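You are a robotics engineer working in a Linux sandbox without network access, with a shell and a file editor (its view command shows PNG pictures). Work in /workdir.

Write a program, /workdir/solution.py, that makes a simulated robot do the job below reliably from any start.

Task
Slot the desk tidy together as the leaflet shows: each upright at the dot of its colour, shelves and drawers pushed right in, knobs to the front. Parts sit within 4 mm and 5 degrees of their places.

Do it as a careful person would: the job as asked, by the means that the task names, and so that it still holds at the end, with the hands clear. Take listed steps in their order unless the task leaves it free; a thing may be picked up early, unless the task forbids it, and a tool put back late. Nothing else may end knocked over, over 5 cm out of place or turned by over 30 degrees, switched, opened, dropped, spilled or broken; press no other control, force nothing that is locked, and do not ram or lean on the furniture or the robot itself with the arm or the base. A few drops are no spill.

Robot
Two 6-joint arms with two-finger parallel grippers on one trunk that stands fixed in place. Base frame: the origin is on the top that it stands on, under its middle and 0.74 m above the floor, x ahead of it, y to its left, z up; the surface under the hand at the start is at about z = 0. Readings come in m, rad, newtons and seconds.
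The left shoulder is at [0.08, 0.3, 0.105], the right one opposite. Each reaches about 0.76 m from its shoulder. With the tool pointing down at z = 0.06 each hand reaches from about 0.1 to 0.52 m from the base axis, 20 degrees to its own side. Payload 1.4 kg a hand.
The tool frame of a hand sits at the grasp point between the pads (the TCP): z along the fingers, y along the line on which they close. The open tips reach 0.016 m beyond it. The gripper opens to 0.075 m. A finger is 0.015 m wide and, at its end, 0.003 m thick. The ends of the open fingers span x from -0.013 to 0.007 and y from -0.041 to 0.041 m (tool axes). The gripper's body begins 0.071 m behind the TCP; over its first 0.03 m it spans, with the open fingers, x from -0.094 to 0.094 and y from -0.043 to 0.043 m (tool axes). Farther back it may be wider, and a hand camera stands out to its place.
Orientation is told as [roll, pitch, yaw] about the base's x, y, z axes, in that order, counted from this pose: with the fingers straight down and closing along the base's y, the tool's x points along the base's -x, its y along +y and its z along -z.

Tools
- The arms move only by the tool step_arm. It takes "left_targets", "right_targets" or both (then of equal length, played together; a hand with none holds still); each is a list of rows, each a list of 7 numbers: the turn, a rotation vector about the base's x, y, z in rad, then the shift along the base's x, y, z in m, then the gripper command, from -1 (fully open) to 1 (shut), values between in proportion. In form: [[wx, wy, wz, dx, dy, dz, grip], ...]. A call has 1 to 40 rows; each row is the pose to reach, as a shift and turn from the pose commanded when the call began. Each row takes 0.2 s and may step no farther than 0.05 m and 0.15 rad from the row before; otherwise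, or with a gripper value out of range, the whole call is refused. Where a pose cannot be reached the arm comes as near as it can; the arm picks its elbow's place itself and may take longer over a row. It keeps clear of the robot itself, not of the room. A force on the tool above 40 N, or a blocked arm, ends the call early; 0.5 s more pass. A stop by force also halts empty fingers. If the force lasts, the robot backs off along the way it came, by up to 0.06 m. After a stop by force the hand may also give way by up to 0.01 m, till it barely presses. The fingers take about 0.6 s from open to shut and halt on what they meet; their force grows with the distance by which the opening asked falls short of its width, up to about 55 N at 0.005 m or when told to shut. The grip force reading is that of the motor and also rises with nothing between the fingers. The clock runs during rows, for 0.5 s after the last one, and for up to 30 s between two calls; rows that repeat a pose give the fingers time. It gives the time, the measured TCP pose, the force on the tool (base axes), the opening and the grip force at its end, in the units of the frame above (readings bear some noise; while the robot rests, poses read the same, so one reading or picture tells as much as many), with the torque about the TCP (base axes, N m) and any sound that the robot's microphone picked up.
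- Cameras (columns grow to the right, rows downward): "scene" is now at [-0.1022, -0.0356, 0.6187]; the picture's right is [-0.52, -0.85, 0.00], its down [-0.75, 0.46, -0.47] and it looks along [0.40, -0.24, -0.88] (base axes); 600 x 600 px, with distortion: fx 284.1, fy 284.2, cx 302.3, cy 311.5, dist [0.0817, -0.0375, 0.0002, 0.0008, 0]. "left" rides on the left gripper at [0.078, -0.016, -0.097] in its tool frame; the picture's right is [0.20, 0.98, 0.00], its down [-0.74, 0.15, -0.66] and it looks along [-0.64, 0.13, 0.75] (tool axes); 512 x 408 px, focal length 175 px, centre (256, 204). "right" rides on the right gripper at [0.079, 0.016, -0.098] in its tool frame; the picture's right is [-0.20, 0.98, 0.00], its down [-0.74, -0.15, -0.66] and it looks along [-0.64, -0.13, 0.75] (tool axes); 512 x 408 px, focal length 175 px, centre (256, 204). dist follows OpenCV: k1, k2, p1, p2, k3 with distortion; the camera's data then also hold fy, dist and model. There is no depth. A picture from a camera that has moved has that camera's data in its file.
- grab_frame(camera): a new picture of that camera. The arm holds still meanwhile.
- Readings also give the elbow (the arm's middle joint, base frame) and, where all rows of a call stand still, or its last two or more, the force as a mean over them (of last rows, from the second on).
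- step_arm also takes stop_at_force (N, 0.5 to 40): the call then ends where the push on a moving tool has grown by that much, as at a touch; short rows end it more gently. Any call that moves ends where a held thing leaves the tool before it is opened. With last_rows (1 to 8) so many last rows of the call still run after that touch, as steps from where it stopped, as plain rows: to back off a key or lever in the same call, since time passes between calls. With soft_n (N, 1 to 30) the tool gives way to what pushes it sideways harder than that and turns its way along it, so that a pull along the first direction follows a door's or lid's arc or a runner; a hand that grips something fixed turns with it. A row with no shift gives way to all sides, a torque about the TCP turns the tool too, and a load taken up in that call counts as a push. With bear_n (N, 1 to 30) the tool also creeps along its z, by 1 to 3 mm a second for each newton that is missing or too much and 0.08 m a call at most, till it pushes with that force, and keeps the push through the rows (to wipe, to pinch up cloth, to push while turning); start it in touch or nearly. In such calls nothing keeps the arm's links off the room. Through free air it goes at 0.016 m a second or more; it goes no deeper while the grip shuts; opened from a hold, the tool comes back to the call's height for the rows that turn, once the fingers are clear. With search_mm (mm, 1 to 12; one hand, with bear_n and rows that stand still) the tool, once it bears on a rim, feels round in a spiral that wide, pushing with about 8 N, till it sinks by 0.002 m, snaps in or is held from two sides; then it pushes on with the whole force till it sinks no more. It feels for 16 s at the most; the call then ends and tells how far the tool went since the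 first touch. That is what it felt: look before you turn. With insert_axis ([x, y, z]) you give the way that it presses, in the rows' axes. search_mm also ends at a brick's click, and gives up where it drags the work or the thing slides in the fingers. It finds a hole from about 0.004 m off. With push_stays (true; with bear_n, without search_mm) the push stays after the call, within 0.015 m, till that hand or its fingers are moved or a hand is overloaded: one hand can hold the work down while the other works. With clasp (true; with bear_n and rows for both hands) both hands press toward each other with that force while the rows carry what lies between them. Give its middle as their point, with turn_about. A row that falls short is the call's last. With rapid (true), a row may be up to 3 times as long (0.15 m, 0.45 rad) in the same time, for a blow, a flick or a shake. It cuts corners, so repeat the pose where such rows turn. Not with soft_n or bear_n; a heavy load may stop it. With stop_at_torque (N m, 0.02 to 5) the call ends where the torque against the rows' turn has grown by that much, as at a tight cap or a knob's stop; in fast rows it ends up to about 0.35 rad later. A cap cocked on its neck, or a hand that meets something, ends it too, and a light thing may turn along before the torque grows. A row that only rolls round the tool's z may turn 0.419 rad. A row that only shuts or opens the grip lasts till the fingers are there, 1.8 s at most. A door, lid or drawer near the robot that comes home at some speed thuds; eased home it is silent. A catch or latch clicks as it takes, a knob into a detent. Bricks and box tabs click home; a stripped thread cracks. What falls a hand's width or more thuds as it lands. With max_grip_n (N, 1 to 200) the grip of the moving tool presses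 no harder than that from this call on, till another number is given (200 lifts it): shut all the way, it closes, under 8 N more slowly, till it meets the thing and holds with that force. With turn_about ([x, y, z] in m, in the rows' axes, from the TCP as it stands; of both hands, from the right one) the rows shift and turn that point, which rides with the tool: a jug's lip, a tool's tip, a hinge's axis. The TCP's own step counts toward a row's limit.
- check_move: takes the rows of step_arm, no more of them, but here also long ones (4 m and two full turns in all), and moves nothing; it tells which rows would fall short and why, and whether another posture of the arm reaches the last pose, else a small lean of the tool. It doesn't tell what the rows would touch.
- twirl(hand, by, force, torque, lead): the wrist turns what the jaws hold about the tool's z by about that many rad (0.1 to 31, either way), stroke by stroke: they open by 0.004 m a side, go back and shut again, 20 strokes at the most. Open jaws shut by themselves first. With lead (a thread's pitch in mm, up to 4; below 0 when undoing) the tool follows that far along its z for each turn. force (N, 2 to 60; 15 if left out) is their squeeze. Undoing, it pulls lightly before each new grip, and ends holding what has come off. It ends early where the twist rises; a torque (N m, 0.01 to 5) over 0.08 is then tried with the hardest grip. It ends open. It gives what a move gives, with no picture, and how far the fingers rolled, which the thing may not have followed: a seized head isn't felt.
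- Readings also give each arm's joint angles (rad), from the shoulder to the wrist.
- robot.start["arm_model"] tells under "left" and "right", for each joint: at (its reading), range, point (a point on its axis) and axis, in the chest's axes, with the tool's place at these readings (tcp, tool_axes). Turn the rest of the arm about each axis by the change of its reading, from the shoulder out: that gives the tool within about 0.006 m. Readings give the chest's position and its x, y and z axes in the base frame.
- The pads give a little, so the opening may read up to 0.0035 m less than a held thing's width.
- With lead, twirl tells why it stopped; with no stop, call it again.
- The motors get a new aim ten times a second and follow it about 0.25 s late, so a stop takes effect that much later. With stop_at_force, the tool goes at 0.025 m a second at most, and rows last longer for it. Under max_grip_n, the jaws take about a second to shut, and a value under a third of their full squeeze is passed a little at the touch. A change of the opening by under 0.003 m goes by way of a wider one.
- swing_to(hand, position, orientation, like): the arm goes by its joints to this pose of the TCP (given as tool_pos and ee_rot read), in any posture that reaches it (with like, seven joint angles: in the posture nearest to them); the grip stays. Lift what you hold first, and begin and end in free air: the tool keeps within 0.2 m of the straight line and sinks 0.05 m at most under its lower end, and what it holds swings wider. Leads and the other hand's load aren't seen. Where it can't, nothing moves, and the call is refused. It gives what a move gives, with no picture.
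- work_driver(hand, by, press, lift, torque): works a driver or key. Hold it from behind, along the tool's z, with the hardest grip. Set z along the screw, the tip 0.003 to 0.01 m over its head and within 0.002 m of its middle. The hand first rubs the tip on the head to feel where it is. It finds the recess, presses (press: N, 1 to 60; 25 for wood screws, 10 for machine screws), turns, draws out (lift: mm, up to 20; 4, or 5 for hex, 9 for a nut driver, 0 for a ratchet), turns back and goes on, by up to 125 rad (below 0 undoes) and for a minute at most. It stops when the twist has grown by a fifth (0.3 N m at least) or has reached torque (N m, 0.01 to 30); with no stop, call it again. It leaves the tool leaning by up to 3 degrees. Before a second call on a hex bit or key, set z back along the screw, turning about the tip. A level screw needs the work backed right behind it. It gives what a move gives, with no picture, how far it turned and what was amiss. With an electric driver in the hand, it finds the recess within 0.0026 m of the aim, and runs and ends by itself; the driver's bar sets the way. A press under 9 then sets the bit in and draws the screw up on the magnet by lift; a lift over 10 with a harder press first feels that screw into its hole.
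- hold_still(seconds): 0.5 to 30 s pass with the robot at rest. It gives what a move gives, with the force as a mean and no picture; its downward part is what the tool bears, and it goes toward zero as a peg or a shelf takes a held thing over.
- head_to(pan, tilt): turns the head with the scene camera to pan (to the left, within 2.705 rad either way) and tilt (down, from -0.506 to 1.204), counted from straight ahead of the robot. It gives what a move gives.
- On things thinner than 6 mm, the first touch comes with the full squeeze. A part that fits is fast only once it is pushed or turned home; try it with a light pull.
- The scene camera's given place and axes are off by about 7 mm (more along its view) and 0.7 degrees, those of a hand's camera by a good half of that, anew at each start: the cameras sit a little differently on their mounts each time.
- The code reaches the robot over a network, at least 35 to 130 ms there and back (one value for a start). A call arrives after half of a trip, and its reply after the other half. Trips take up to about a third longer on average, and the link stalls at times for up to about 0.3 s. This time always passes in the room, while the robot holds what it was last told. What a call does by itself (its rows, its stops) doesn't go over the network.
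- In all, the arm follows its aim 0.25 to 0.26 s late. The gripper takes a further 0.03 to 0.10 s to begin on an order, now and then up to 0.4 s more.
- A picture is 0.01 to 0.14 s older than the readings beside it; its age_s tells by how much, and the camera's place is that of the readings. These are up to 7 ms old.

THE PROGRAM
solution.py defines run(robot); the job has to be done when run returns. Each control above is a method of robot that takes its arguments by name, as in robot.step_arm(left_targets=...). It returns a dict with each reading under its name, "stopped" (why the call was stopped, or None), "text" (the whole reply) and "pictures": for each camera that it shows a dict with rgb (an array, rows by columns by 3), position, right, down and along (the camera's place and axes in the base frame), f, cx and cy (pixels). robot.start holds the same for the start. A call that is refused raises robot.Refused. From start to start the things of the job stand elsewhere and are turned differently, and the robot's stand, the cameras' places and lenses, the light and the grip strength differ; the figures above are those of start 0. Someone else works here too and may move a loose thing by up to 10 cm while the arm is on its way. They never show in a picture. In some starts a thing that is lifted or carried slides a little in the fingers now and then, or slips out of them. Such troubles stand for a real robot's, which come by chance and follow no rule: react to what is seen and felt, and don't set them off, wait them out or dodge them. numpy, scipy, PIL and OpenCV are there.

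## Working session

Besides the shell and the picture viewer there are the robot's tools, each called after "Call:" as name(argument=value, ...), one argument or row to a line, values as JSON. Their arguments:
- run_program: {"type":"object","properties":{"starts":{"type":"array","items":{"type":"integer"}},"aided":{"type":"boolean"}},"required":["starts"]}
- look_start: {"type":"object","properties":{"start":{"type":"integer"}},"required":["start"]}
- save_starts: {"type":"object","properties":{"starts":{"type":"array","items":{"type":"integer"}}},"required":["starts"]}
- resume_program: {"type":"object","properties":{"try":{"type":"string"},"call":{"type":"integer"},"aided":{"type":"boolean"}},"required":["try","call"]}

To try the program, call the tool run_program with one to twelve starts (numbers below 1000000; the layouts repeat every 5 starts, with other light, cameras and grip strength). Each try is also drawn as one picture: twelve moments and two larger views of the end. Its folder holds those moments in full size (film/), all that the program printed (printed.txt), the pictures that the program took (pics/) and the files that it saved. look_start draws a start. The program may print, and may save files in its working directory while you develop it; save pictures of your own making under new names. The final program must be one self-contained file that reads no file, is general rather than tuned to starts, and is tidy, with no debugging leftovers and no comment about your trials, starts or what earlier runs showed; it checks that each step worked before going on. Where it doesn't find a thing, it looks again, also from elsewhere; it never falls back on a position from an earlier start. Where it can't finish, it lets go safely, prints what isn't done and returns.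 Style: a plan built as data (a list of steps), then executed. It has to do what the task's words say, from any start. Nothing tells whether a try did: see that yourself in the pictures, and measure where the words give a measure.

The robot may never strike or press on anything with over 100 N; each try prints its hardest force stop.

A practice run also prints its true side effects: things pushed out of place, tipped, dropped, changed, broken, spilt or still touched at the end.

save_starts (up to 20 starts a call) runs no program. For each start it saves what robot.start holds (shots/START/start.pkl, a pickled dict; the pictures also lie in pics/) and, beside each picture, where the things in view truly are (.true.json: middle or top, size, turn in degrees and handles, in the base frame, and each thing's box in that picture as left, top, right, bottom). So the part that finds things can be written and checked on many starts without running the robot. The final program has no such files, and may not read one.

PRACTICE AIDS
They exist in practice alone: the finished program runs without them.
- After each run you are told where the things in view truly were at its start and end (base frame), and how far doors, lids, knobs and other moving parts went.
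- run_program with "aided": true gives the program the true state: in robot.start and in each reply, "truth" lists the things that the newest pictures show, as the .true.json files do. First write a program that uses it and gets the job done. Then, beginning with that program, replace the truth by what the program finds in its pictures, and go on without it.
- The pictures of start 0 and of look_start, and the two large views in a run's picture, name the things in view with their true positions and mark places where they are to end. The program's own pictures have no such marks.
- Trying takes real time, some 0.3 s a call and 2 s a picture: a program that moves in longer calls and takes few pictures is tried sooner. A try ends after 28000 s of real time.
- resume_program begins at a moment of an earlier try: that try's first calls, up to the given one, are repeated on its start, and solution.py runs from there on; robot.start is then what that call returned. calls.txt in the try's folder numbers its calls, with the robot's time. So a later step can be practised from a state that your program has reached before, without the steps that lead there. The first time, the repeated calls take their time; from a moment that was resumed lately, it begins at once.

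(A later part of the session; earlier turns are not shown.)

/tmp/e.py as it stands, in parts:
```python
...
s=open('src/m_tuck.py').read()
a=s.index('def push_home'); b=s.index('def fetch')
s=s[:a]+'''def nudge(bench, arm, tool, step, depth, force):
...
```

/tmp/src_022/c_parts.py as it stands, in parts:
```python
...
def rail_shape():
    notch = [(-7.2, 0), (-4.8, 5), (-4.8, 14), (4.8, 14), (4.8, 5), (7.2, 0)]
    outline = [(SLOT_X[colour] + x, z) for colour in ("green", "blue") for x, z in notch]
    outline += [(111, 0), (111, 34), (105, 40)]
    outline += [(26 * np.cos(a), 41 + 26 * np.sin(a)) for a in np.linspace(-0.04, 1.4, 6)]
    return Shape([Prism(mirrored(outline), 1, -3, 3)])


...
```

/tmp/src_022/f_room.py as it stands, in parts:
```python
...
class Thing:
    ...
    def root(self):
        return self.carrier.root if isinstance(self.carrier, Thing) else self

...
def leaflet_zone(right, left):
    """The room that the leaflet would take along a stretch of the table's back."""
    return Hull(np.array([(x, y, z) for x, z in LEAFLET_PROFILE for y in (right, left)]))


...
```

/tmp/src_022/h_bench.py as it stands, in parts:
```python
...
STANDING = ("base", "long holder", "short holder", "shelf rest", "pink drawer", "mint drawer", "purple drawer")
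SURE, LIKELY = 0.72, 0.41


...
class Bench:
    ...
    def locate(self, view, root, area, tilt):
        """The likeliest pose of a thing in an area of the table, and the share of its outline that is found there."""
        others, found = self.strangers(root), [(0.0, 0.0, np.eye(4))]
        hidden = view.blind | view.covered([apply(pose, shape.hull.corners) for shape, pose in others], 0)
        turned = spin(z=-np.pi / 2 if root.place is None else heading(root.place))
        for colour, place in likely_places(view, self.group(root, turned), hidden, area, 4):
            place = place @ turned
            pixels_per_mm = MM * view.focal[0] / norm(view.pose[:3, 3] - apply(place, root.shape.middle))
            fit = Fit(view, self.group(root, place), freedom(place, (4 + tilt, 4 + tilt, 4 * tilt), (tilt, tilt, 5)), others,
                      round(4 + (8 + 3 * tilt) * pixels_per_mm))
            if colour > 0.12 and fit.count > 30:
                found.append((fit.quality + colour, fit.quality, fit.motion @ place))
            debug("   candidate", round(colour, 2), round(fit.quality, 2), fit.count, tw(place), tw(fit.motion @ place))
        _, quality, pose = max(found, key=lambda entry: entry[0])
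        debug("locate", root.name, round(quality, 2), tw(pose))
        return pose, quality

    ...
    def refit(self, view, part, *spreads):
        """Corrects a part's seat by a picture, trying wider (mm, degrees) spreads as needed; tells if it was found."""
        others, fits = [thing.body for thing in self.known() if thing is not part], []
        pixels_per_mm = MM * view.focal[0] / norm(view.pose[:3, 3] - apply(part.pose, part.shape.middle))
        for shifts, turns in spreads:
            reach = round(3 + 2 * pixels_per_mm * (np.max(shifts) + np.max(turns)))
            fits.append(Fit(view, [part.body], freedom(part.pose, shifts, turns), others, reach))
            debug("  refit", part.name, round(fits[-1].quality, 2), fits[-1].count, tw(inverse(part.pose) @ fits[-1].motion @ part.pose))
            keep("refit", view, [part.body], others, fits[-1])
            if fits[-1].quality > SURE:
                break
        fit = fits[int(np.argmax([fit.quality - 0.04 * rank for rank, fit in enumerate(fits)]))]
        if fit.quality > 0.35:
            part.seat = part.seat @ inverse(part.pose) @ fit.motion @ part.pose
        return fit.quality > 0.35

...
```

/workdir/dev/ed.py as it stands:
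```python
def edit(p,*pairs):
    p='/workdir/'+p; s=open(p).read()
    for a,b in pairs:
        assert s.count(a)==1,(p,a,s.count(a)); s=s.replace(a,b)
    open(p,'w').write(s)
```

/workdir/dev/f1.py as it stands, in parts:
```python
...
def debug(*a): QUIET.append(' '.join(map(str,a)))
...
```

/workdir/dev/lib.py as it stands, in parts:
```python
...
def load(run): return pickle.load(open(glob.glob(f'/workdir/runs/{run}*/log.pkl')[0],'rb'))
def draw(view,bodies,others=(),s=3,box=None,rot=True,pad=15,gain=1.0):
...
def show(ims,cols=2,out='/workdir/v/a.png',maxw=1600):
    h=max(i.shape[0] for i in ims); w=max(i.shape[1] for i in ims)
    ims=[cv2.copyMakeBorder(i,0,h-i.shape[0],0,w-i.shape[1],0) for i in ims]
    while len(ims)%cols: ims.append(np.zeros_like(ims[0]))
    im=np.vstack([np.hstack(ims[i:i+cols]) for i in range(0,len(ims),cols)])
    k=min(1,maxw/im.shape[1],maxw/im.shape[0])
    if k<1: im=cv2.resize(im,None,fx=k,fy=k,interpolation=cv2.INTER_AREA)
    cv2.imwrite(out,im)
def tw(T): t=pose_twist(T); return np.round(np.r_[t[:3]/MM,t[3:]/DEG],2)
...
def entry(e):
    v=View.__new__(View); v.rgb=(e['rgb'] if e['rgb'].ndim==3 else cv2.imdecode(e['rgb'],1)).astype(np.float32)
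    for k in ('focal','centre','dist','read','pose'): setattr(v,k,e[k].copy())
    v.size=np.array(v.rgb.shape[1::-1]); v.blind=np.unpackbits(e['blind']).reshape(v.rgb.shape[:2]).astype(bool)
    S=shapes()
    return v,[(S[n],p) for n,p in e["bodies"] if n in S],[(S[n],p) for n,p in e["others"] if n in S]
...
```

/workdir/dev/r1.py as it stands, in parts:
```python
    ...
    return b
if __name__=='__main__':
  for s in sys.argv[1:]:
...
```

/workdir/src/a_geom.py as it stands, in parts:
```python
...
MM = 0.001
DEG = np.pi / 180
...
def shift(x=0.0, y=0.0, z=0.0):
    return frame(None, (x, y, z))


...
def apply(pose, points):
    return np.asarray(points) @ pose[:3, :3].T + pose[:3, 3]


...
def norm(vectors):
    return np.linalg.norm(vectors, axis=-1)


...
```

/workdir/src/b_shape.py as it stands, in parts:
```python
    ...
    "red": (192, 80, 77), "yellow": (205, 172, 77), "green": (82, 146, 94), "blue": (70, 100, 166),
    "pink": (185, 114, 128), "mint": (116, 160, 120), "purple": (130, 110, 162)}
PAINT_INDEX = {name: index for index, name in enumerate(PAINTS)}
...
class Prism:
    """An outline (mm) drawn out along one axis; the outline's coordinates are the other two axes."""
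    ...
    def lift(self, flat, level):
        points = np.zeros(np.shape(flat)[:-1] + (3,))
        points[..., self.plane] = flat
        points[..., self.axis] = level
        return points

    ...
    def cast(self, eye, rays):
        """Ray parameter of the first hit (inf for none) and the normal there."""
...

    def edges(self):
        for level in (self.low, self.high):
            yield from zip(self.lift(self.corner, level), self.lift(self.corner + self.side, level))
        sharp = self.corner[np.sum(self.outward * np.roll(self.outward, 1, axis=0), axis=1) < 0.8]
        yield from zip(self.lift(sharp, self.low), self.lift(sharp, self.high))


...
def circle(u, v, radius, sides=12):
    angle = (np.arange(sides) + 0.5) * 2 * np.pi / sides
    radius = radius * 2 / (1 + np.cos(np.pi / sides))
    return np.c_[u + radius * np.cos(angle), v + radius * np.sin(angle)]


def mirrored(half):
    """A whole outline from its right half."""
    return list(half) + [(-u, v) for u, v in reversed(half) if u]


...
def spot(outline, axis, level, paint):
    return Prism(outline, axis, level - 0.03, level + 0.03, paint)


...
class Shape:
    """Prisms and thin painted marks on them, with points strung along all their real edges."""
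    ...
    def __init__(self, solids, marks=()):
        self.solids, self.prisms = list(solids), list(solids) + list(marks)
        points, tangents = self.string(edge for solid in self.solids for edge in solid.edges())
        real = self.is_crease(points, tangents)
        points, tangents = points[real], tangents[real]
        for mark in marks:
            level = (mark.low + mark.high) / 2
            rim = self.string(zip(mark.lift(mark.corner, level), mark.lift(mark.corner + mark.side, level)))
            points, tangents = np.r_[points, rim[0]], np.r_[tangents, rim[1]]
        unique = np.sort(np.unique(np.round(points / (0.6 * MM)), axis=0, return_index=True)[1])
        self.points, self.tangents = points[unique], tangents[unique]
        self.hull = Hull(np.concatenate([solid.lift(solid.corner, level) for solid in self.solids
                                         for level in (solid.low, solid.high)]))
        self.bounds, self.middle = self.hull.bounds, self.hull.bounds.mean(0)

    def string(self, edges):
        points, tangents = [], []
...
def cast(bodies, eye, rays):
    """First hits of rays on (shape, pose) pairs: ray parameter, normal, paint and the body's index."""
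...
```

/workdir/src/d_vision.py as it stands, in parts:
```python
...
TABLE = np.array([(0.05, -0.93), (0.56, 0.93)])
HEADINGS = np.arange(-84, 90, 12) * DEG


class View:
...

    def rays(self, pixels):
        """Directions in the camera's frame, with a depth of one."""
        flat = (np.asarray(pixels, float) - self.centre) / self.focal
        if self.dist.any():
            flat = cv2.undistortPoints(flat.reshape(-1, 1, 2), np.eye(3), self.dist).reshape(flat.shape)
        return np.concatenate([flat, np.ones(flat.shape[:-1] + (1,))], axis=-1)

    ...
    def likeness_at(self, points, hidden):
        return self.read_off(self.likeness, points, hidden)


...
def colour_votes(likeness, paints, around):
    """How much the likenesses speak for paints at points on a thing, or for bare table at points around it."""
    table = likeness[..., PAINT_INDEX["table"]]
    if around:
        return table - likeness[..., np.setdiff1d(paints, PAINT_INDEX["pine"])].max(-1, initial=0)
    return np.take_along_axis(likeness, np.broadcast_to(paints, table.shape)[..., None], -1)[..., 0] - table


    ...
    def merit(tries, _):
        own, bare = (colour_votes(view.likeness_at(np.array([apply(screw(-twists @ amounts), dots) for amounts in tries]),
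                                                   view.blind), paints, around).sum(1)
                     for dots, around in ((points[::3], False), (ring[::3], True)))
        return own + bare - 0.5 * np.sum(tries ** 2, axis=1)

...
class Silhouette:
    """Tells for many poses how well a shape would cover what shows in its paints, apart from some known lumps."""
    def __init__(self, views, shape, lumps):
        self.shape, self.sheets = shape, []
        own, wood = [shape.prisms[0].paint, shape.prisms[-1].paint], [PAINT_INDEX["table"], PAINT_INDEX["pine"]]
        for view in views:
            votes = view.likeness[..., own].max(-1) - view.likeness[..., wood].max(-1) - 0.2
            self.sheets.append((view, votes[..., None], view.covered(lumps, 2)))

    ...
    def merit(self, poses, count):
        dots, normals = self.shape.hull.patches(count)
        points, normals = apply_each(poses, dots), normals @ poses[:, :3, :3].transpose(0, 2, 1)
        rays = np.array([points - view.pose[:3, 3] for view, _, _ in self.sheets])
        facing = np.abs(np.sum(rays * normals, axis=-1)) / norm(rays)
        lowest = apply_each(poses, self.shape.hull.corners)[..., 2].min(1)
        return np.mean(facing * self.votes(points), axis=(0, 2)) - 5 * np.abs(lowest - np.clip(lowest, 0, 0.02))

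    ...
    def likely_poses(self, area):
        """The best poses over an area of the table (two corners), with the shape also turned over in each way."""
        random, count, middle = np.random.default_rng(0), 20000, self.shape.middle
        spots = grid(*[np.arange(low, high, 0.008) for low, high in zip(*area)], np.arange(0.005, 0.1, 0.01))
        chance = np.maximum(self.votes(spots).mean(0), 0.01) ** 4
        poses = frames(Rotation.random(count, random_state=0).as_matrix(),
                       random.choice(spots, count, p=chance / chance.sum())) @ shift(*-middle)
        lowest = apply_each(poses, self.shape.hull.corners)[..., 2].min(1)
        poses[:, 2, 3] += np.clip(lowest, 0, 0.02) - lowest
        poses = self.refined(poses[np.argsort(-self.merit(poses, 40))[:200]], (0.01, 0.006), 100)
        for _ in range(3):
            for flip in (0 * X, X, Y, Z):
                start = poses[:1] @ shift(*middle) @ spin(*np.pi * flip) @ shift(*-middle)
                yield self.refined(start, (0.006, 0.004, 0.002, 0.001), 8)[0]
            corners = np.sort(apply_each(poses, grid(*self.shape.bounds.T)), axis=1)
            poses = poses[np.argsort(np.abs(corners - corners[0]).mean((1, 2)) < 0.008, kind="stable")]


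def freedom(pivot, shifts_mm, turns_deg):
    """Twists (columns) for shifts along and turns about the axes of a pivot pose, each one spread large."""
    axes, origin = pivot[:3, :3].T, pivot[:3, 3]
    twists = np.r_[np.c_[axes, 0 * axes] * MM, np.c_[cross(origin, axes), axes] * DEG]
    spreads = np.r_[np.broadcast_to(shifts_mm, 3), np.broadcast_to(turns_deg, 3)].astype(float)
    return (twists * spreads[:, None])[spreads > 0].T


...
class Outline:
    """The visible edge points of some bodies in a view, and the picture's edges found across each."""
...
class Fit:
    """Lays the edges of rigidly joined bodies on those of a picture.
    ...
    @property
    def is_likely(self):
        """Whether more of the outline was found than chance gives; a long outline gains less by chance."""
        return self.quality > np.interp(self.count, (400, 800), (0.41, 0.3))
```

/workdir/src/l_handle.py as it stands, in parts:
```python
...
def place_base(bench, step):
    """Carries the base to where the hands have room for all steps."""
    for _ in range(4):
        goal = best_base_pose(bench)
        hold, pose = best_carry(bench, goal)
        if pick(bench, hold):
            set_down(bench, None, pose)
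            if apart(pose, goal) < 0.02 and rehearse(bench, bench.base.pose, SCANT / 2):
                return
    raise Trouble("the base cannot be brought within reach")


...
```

View /workdir/v/a.png

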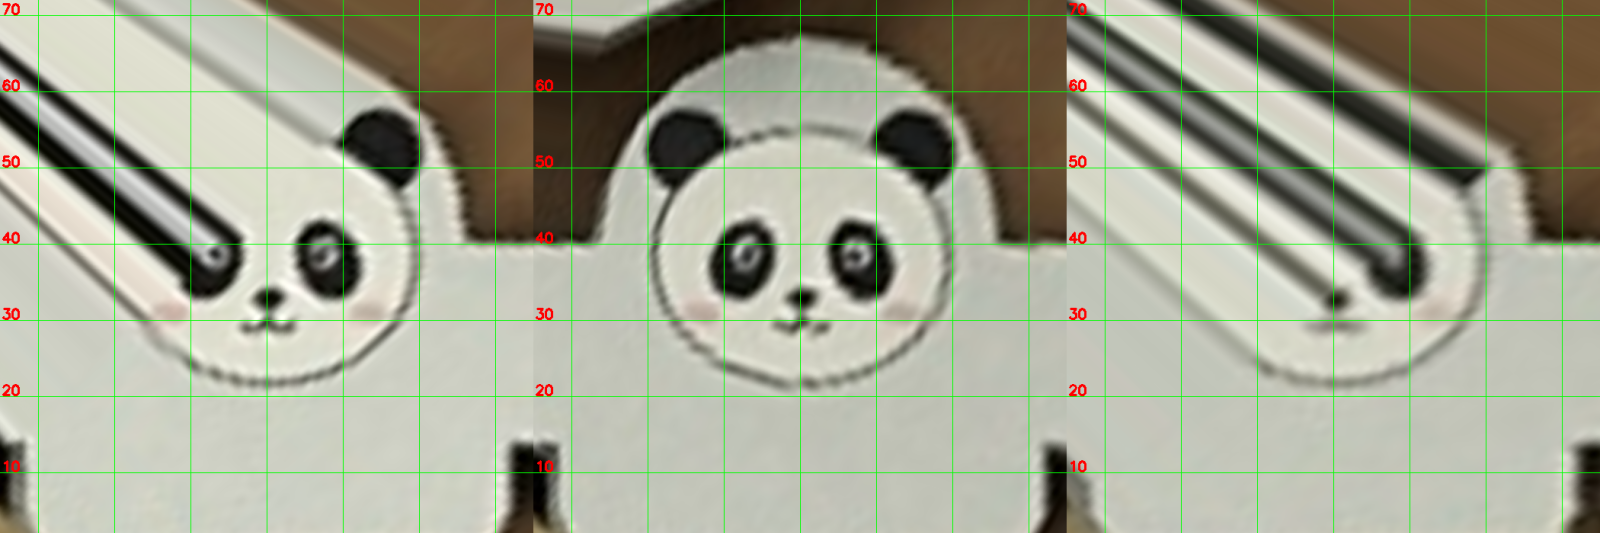

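```bash
cd /workdir/dev; cat > p_tmp.py <<'EOF'
from ed import edit
edit('src/b_shape.py',
('''"purple": (130, 110, 162)}''','''"purple": (130, 110, 162), "black": (35, 35, 35)}'''),
('''        self.bounds, self.middle = self.hull.bounds, self.hull.bounds.mean(0)
''','''        self.bounds, self.middle = self.hull.bounds, self.hull.bounds.mean(0)
        self.paint = self.solids[0].paint
'''),
('''    def edges(self):
''','''    def inner_points(self):
        return self.lift(0.6 * self.corner + 0.4 * self.corner.mean(0), (self.low + self.high) / 2)

    def edges(self):
'''))
edit('src/c_parts.py',
('''    return Shape([Prism(mirrored(outline), 1, -3, 3)])
''','''    ears = [spot(circle(x, 52.8, 4.8), 1, -3, "black") for x in (-15.2, 15.2)]
    return Shape([Prism(mirrored(outline), 1, -3, 3)], ears)
'''))
edit('src/d_vision.py',
('''        own, wood = [shape.prisms[0].paint, shape.prisms[-1].paint]''','''        own, wood = [shape.paint, shape.prisms[-1].paint]'''),
('''    def rays(self, pixels):
''','''    def pixels_per_mm(self, point):
        return MM * self.focal[0] / norm(self.pose[:3, 3] - point)

    def rays(self, pixels):
'''),
('''        for _ in range(3):
            for flip in''','''        for _ in range(4):
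            for flip in'''),
('''    def is_likely(self):
        """Whether more of the outline was found than chance gives; a long outline gains less by chance."""
        return self.quality > np.interp(self.count, (400, 800), (0.41, 0.3))
''','''    def is_likely(self):
        """Whether more of the outline was found than chance gives; a long outline gains less by chance."""
        return self.quality > np.interp(self.count, (400, 800), (0.41, 0.3))


def mark_votes(view, shape, pose):
    """How well the picture shows the right paints in the direction of a body's middle and of its marks."""
    marks = [prism.inner_points() for prism in shape.prisms if prism.paint != shape.paint]
    points, eye = apply(pose, np.vstack([shape.middle, *marks])), view.pose[:3, 3]
    return colour_votes(view.likeness_at(points, view.blind), cast([(shape, pose)], eye, points - eye)[2], False).mean()


def likely_lie(views, shape, others, lumps, area):
    """The pose, however turned, in which a shape best suits some views; and the share of its outline found there."""
    silhouette, found = Silhouette(views, shape, lumps), []
    for pose in silhouette.likely_poses(area):
        plainest = sorted(views, key=lambda view: Outline(view, [(shape, pose)], others, 2).count)[-2:]
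        qualities = []
        for view, spread in zip(cycle(plainest), (6, 4, 2, 2)):
            pivot = pose @ shift(*shape.middle)
            fit = Fit(view, [(shape, pose)], freedom(pivot, spread, spread), others,
                      round(4 + 2.5 * spread * view.pixels_per_mm(pivot[:3, 3])))
            pose = fit.motion @ pose if fit.quality > LIKELY else pose
            qualities.append(fit.quality)
        quality, marks = np.mean(qualities[2:]), np.mean([mark_votes(view, shape, pose) for view in views])
        found.append((quality + 0.3 * marks + silhouette.merit(pose[None], 150)[0], quality, pose))
        debug("   lie", round(found[-1][0], 2), np.round(qualities, 2), round(marks, 2), tw(pose @ shift(*shape.middle)))
    return max(found, key=lambda entry: entry[0])[1:]
'''),
('''HEADINGS = np.arange(-84, 90, 12) * DEG
''','''HEADINGS = np.arange(-84, 90, 12) * DEG
SURE, LIKELY = 0.72, 0.41
'''))
edit('src/h_bench.py',
('''SURE, LIKELY = 0.72, 0.41
''',''),
('''            pixels_per_mm = MM * view.focal[0] / norm(view.pose[:3, 3] - apply(place, root.shape.middle))
''','''            pixels_per_mm = view.pixels_per_mm(apply(place, root.shape.middle))
'''),
('''        pixels_per_mm = MM * view.focal[0] / norm(view.pose[:3, 3] - apply(part.pose, part.shape.middle))
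''','''        pixels_per_mm = view.pixels_per_mm(apply(part.pose, part.shape.middle))
'''))
EOF
python3 p_tmp.py
cat > d2.py <<'EOF'
from lib import *
import lib, os
if __name__=='__main__':
  ims=[]
  for run in sys.argv[1:]:
    run,*only=run.split('@')
    L=[e for e in load(run) if e['tag'].startswith('drop')]; extra=[]
    for k in range(0,len(L),4):
        E=[entry(e) for e in L[k:k+4]]; views=[e[0] for e in E]; shape,pose=E[0][1][0]; others=[o for o in E[0][2] if o[1][2,3]>-0.1]+extra
        t=time.time(); c=apply(pose,shape.middle)[:2]
        lib.debug=print if only and only[0] in L[k]['tag'] else lambda *a:None
        lumps=[apply(p,s.hull.corners) for s,p in others if s.paint!=PAINT_INDEX["pine"]]+[leaflet_zone(y,y+.1).corners for y in np.arange(-1,1,.1) if shape.paint==0]
        q,p=likely_lie(views,shape,others,lumps,np.clip(c+[[-0.2],[0.2]],*TABLE))
        print(run,L[k]['tag'],round(time.time()-t,1),'s',round(q,2),tw(p@shift(*shape.middle)),'low',round(apply(p,shape.hull.corners)[:,2].min()/MM,1))
        v=max(views[:3],key=lambda v:Outline(v,[(shape,p)],others,2).count)
        im=draw(v,[(shape,p)],others,s=3,rot=False,pad=25); kk=300/max(im.shape[:2]); im=cv2.resize(im,None,fx=kk,fy=kk,interpolation=cv2.INTER_AREA); cv2.putText(im,run[2:3]+run[9:]+L[k]['tag'][4:]+' %.2f'%q,(5,15),0,.5,(0,255,255)); ims.append(im)
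        if q>0.6: extra.append((shape,p))
  show(ims,6,maxw=1800,out=os.environ.get('OUT','/workdir/v/a.png'))
EOF
cat > d2.sh <<'EOF'
export OMP_NUM_THREADS=1 OPENBLAS_NUM_THREADS=1; cd /workdir/dev
(OUT=/workdir/v/a.png python3 d2.py 023_start2 023_start6 023_start0 > /tmp/o1.txt 2>&1 &  OUT=/workdir/v/b.png python3 d2.py 024_start3 024_start4 024_start6 024_start0 > /tmp/o2.txt 2>&1; wait); cat /tmp/o1.txt /tmp/o2.txt
EOF
bash d2.sh
```

```text
023_start2 drop pink drawer 5.9 s 0.8 [ 261.84 -263.2    25.35 -106.79  -33.7  -108.77] low 0.2
023_start2 drop purple drawer 5.6 s 0.76 [ 472.15 -264.44   18.11   70.62  164.22    0.43] low -0.3
023_start2 drop shelf 1 7.5 s 0.92 [ 327.59  400.16   13.57   18.23   -7.3  -133.89] low -2.7
023_start2 drop shelf 2 5.3 s 0.93 [ 233.75  455.55   17.11 -130.4   119.89    1.79] low 11.7
023_start2 drop lemon panel 5.0 s 0.74 [391.68 338.85  48.89 -82.18 -41.04 -36.98] low 19.9
023_start6 drop mint drawer 5.0 s 0.92 [ 341.2  -417.37   16.92   -0.23   -0.88  -48.83] low -1.0
023_start6 drop purple drawer 7.4 s 0.86 [ 481.59 -237.23   25.19 -115.08  -20.76 -117.2 ] low 0.3
023_start6 drop shelf 1 4.8 s 0.98 [ 173.94  519.06   12.81  123.92 -106.42   24.84] low -1.0
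023_start6 drop shelf 2 4.8 s 0.95 [166.45 462.1   16.75  -0.19   0.39 104.58] low 13.5
023_start6 drop lemon panel 4.3 s 0.86 [306.28 341.81  14.98 -82.86 -75.96  53.3 ] low -0.2
023_start0 drop mint drawer 6.6 s 0.9 [ 265.36 -769.44   18.74   -0.69   -0.09 -101.51] low 0.7
023_start0 drop purple drawer 7.2 s 0.9 [ 463.67 -689.97   17.03   -0.33    0.14  -70.83] low -0.8
023_start0 drop shelf 3 4.6 s 0.8 [210.17 -58.63  17.87   0.17   0.69 -59.81] low 14.4
023_start0 drop shelf 2 6.1 s 0.9 [231.1   -2.63  16.08   6.58  15.62 126.54] low 2.2
023_start0 drop lemon panel 5.4 s 0.86 [ 348.46   76.93   12.83  -48.68 -112.43  125.25] low -2.8
024_start3 drop yellow upright 6.6 s 0.76 [ 330.27 -131.69   18.5   -94.3   -52.89  -77.14] low 0.1
024_start3 drop back board 5.9 s 0.87 [468.54 373.16  38.24  39.23 -40.98 -86.74] low -1.8
024_start3 drop shelf 1 8.1 s 0.87 [291.5  432.17  13.34  11.05  10.94 105.51] low -0.8
024_start3 drop red upright 7.1 s 0.76 [241.2  -86.49  91.62  -0.2    0.31 -71.67] low 20.4
024_start4 drop yellow upright 6.2 s 0.62 [ 295.96 -148.89    3.05  -58.48   76.66   58.57] low -2.5
024_start4 drop back board 7.5 s 0.75 [471.78 307.7   36.98 -54.81  63.15 -70.61] low 11.9
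024_start4 drop panda rail 7.0 s 0.75 [404.06 360.09  58.3    0.14  -0.95 103.77] low 23.8
024_start4 drop shelf 1 4.9 s 0.87 [271.22 566.99   5.11   0.5    1.58 -87.75] low 1.0
024_start4 drop blue upright 7.9 s 0.56 [ 299.75  -23.37   38.26 -103.35   28.44 -111.18] low 5.4
024_start6 drop yellow upright 8.0 s 0.44 [417.24 -66.1    5.61 -75.31  45.19  60.31] low -22.4
024_start6 drop back board 4.3 s 0.87 [525.02 361.02   3.02 -72.61  62.93 -63.62] low -0.7
024_start6 drop panda rail 6.4 s 0.92 [351.5  237.07  10.84 103.04 -30.24 -27.87] low -1.4
024_start6 drop purple drawer 6.4 s 0.9 [ 490.6  -292.31   18.46    0.72    0.18 -132.16] low 0.7
024_start6 drop shelf 1 4.5 s 0.98 [ 175.66  523.38   11.6   125.36 -107.91   21.82] low -1.1
024_start6 drop green upright 8.7 s 0.26 [412.51 -74.61  18.74 -81.38  54.39  63.36] low 1.4
024_start0 drop yellow upright 4.9 s 0.23 [ 482.42 -773.35   97.52 -159.49    3.13    6.02] low 15.2
024_start0 drop back board 5.4 s 0.5 [ 479.83 -174.18   57.46    7.27    4.86   79.27] low -2.5
024_start0 drop purple drawer 5.9 s 0.83 [ 454.84 -701.5    17.15   -0.84    0.48   83.47] low -0.9
024_start0 drop shelf 3 5.2 s 0.96 [ 240.4  -102.63   16.13    2.01    1.08  -83.83] low 11.6
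024_start0 drop green upright 10.8 s 0.52 [ 286.55 -414.86   94.72   -1.66    0.8  -130.54] low 23.0
```

View /workdir/v/a.png

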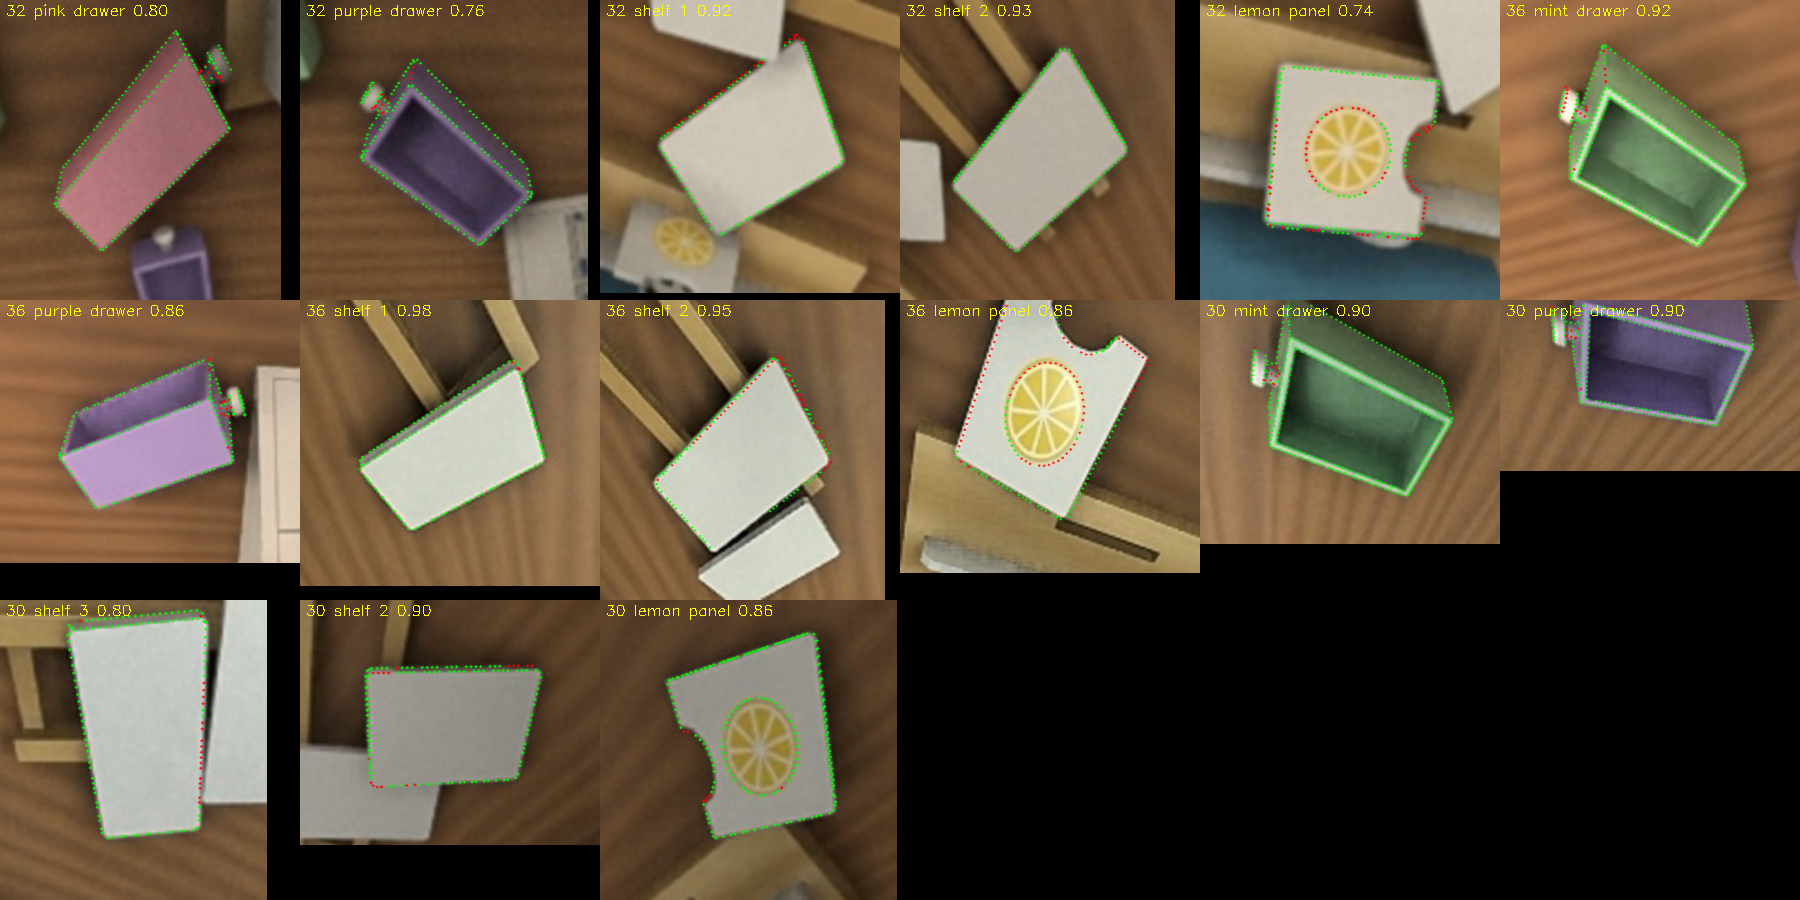

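View /workdir/v/b.png

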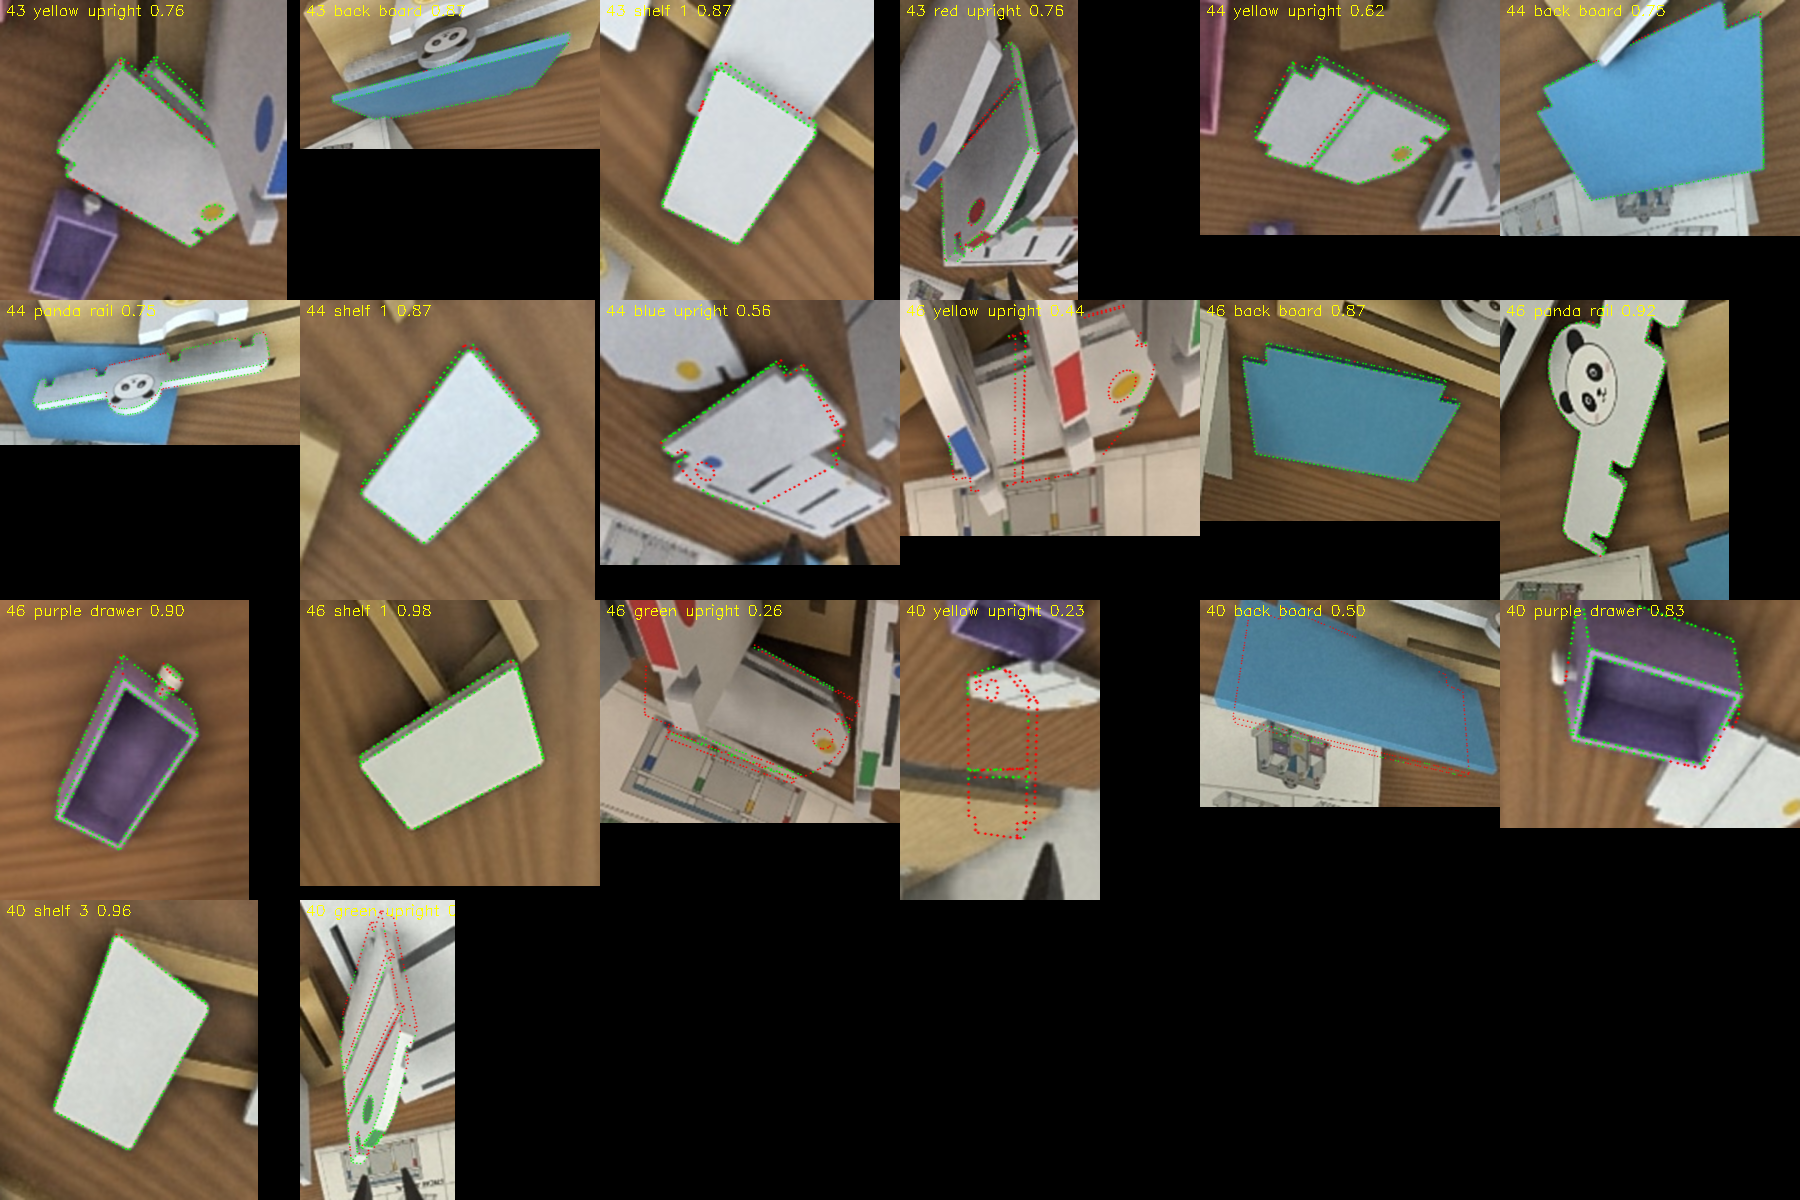

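```bash
cd /workdir/dev; OUT=/tmp/x.png python3 d2.py 023_start2@purple | grep -A0 -E "lie|purple" ; OUT=/tmp/x.png python3 d2.py 024_start0@green | grep -E "lie|green"
```

```text
   lie 1.26 [0.75 0.79 0.75 0.79] 0.67 [ 480.8  -256.23   18.32 -165.07   71.19   -1.96]
   lie 1.25 [0.72 0.79 0.72 0.79] 0.79 [ 472.5  -264.56   16.96    0.28   -0.99  -46.66]
   lie 1.23 [0.72 0.78 0.72 0.78] 0.65 [ 481.25 -256.34   16.94   -1.15   -0.41  133.36]
   lie 1.27 [0.72 0.79 0.73 0.8 ] 0.8 [ 472.15 -264.44   18.11   70.62  164.22    0.43]
   lie 1.23 [0.49 0.77 0.72 0.78] 0.65 [ 481.25 -256.34   16.96   -1.16   -0.41  133.36]
   lie 1.08 [0.55 0.63 0.59 0.63] 0.77 [ 473.7  -265.43   15.4   -67.21 -158.52   -7.02]
   lie 1.07 [0.56 0.6  0.57 0.62] 0.66 [ 482.19 -257.04   15.93 -161.28   68.68   10.9 ]
   lie 0.99 [0.52 0.55 0.51 0.55] 0.78 [ 472.97 -265.2    18.96   11.19   21.36  -44.95]
   lie 1.23 [0.72 0.78 0.72 0.78] 0.65 [ 481.22 -256.33   17.04   -1.13   -0.38  133.33]
   lie 1.27 [0.71 0.8  0.73 0.8 ] 0.79 [ 472.08 -264.43   18.2    70.64  164.2     0.41]
   lie 1.26 [0.74 0.79 0.75 0.79] 0.67 [ 480.81 -256.23   18.3  -165.06   71.19   -1.96]
   lie 1.25 [0.6  0.79 0.71 0.79] 0.79 [ 472.49 -264.56   16.99    0.28   -0.99  -46.68]
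   lie 0.64 [0.45 0.5  0.47 0.49] 0.03 [ 467.53 -260.9    14.94   38.     76.1   -29.67]
   lie 0.82 [0.47 0.5  0.42 0.52] 0.67 [ 475.66 -252.5    15.89 -106.65   36.13   91.75]
   lie 0.84 [0.45 0.47 0.42 0.48] 0.61 [ 462.75 -257.88   36.03  -34.08  -87.83  -37.98]
   lie 0.85 [0.5  0.56 0.47 0.56] 0.34 [ 475.91 -253.25   29.83  109.59  -49.17   94.92]
023_start2 drop purple drawer 5.4 s 0.76 [ 472.15 -264.44   18.11   70.62  164.22    0.43] low -0.3
   lie 0.57 [0.55 0.26 0.54 0.25] 0.39 [ 288.99 -411.55   92.83   40.32   20.37   46.49]
   lie 0.53 [0.47 0.21 0.46 0.2 ] 0.51 [ 291.43 -413.03   91.85 -128.01  -58.42   24.5 ]
   lie 0.46 [0.45 0.25 0.44 0.19] 0.42 [ 281.93 -405.82   84.31   63.9  -139.55  -51.29]
   lie 0.45 [0.44 0.25 0.46 0.19] 0.37 [ 281.74 -406.71  101.62  -23.36   44.56 -123.23]
   lie 0.61 [0.34 0.47 0.33 0.47] 0.5 [ 294.82 -416.13   86.36  161.78   73.63    0.34]
   lie 0.58 [0.43 0.38 0.44 0.37] 0.41 [ 297.59 -421.71   91.33    3.17    2.75   53.16]
   lie 0.62 [0.55 0.48 0.56 0.48] 0.31 [ 286.76 -415.09   95.36   -0.57   -0.47 -130.45]
   lie 0.56 [0.49 0.31 0.51 0.24] 0.5 [ 287.01 -410.42   91.69   74.85 -161.42   -4.  ]
   lie 0.6 [0.46 0.33 0.47 0.32] 0.5 [ 294.52 -415.57   92.09 -162.56  -73.65    1.78]
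   lie 0.58 [0.41 0.38 0.41 0.39] 0.45 [ 293.3  -418.69   90.41    9.75    6.59   51.43]
   lie 0.65 [0.53 0.48 0.56 0.48] 0.36 [ 286.55 -414.86   94.72   -1.66    0.8  -130.54]
   lie 0.61 [0.55 0.31 0.54 0.3 ] 0.5 [ 289.09 -412.08   91.95  -75.51  162.85   -4.18]
   lie 0.6 [0.71 0.29 0.51 0.28] 0.53 [ 302.98 -425.02   98.14 -129.87  -63.65   21.76]
   lie 0.47 [0.43 0.33 0.44 0.31] 0.16 [ 300.59 -422.07   96.76   28.54   13.72   52.09]
   lie 0.42 [0.44 0.3  0.44 0.26] 0.14 [ 297.63 -418.4   102.64  -17.04   35.49 -127.37]
   lie 0.53 [0.46 0.22 0.45 0.22] 0.49 [ 290.68 -413.05   84.15   67.62 -146.4   -39.45]
024_start0 drop green upright 8.2 s 0.52 [ 286.55 -414.86   94.72   -1.66    0.8  -130.54] low 23.0
```

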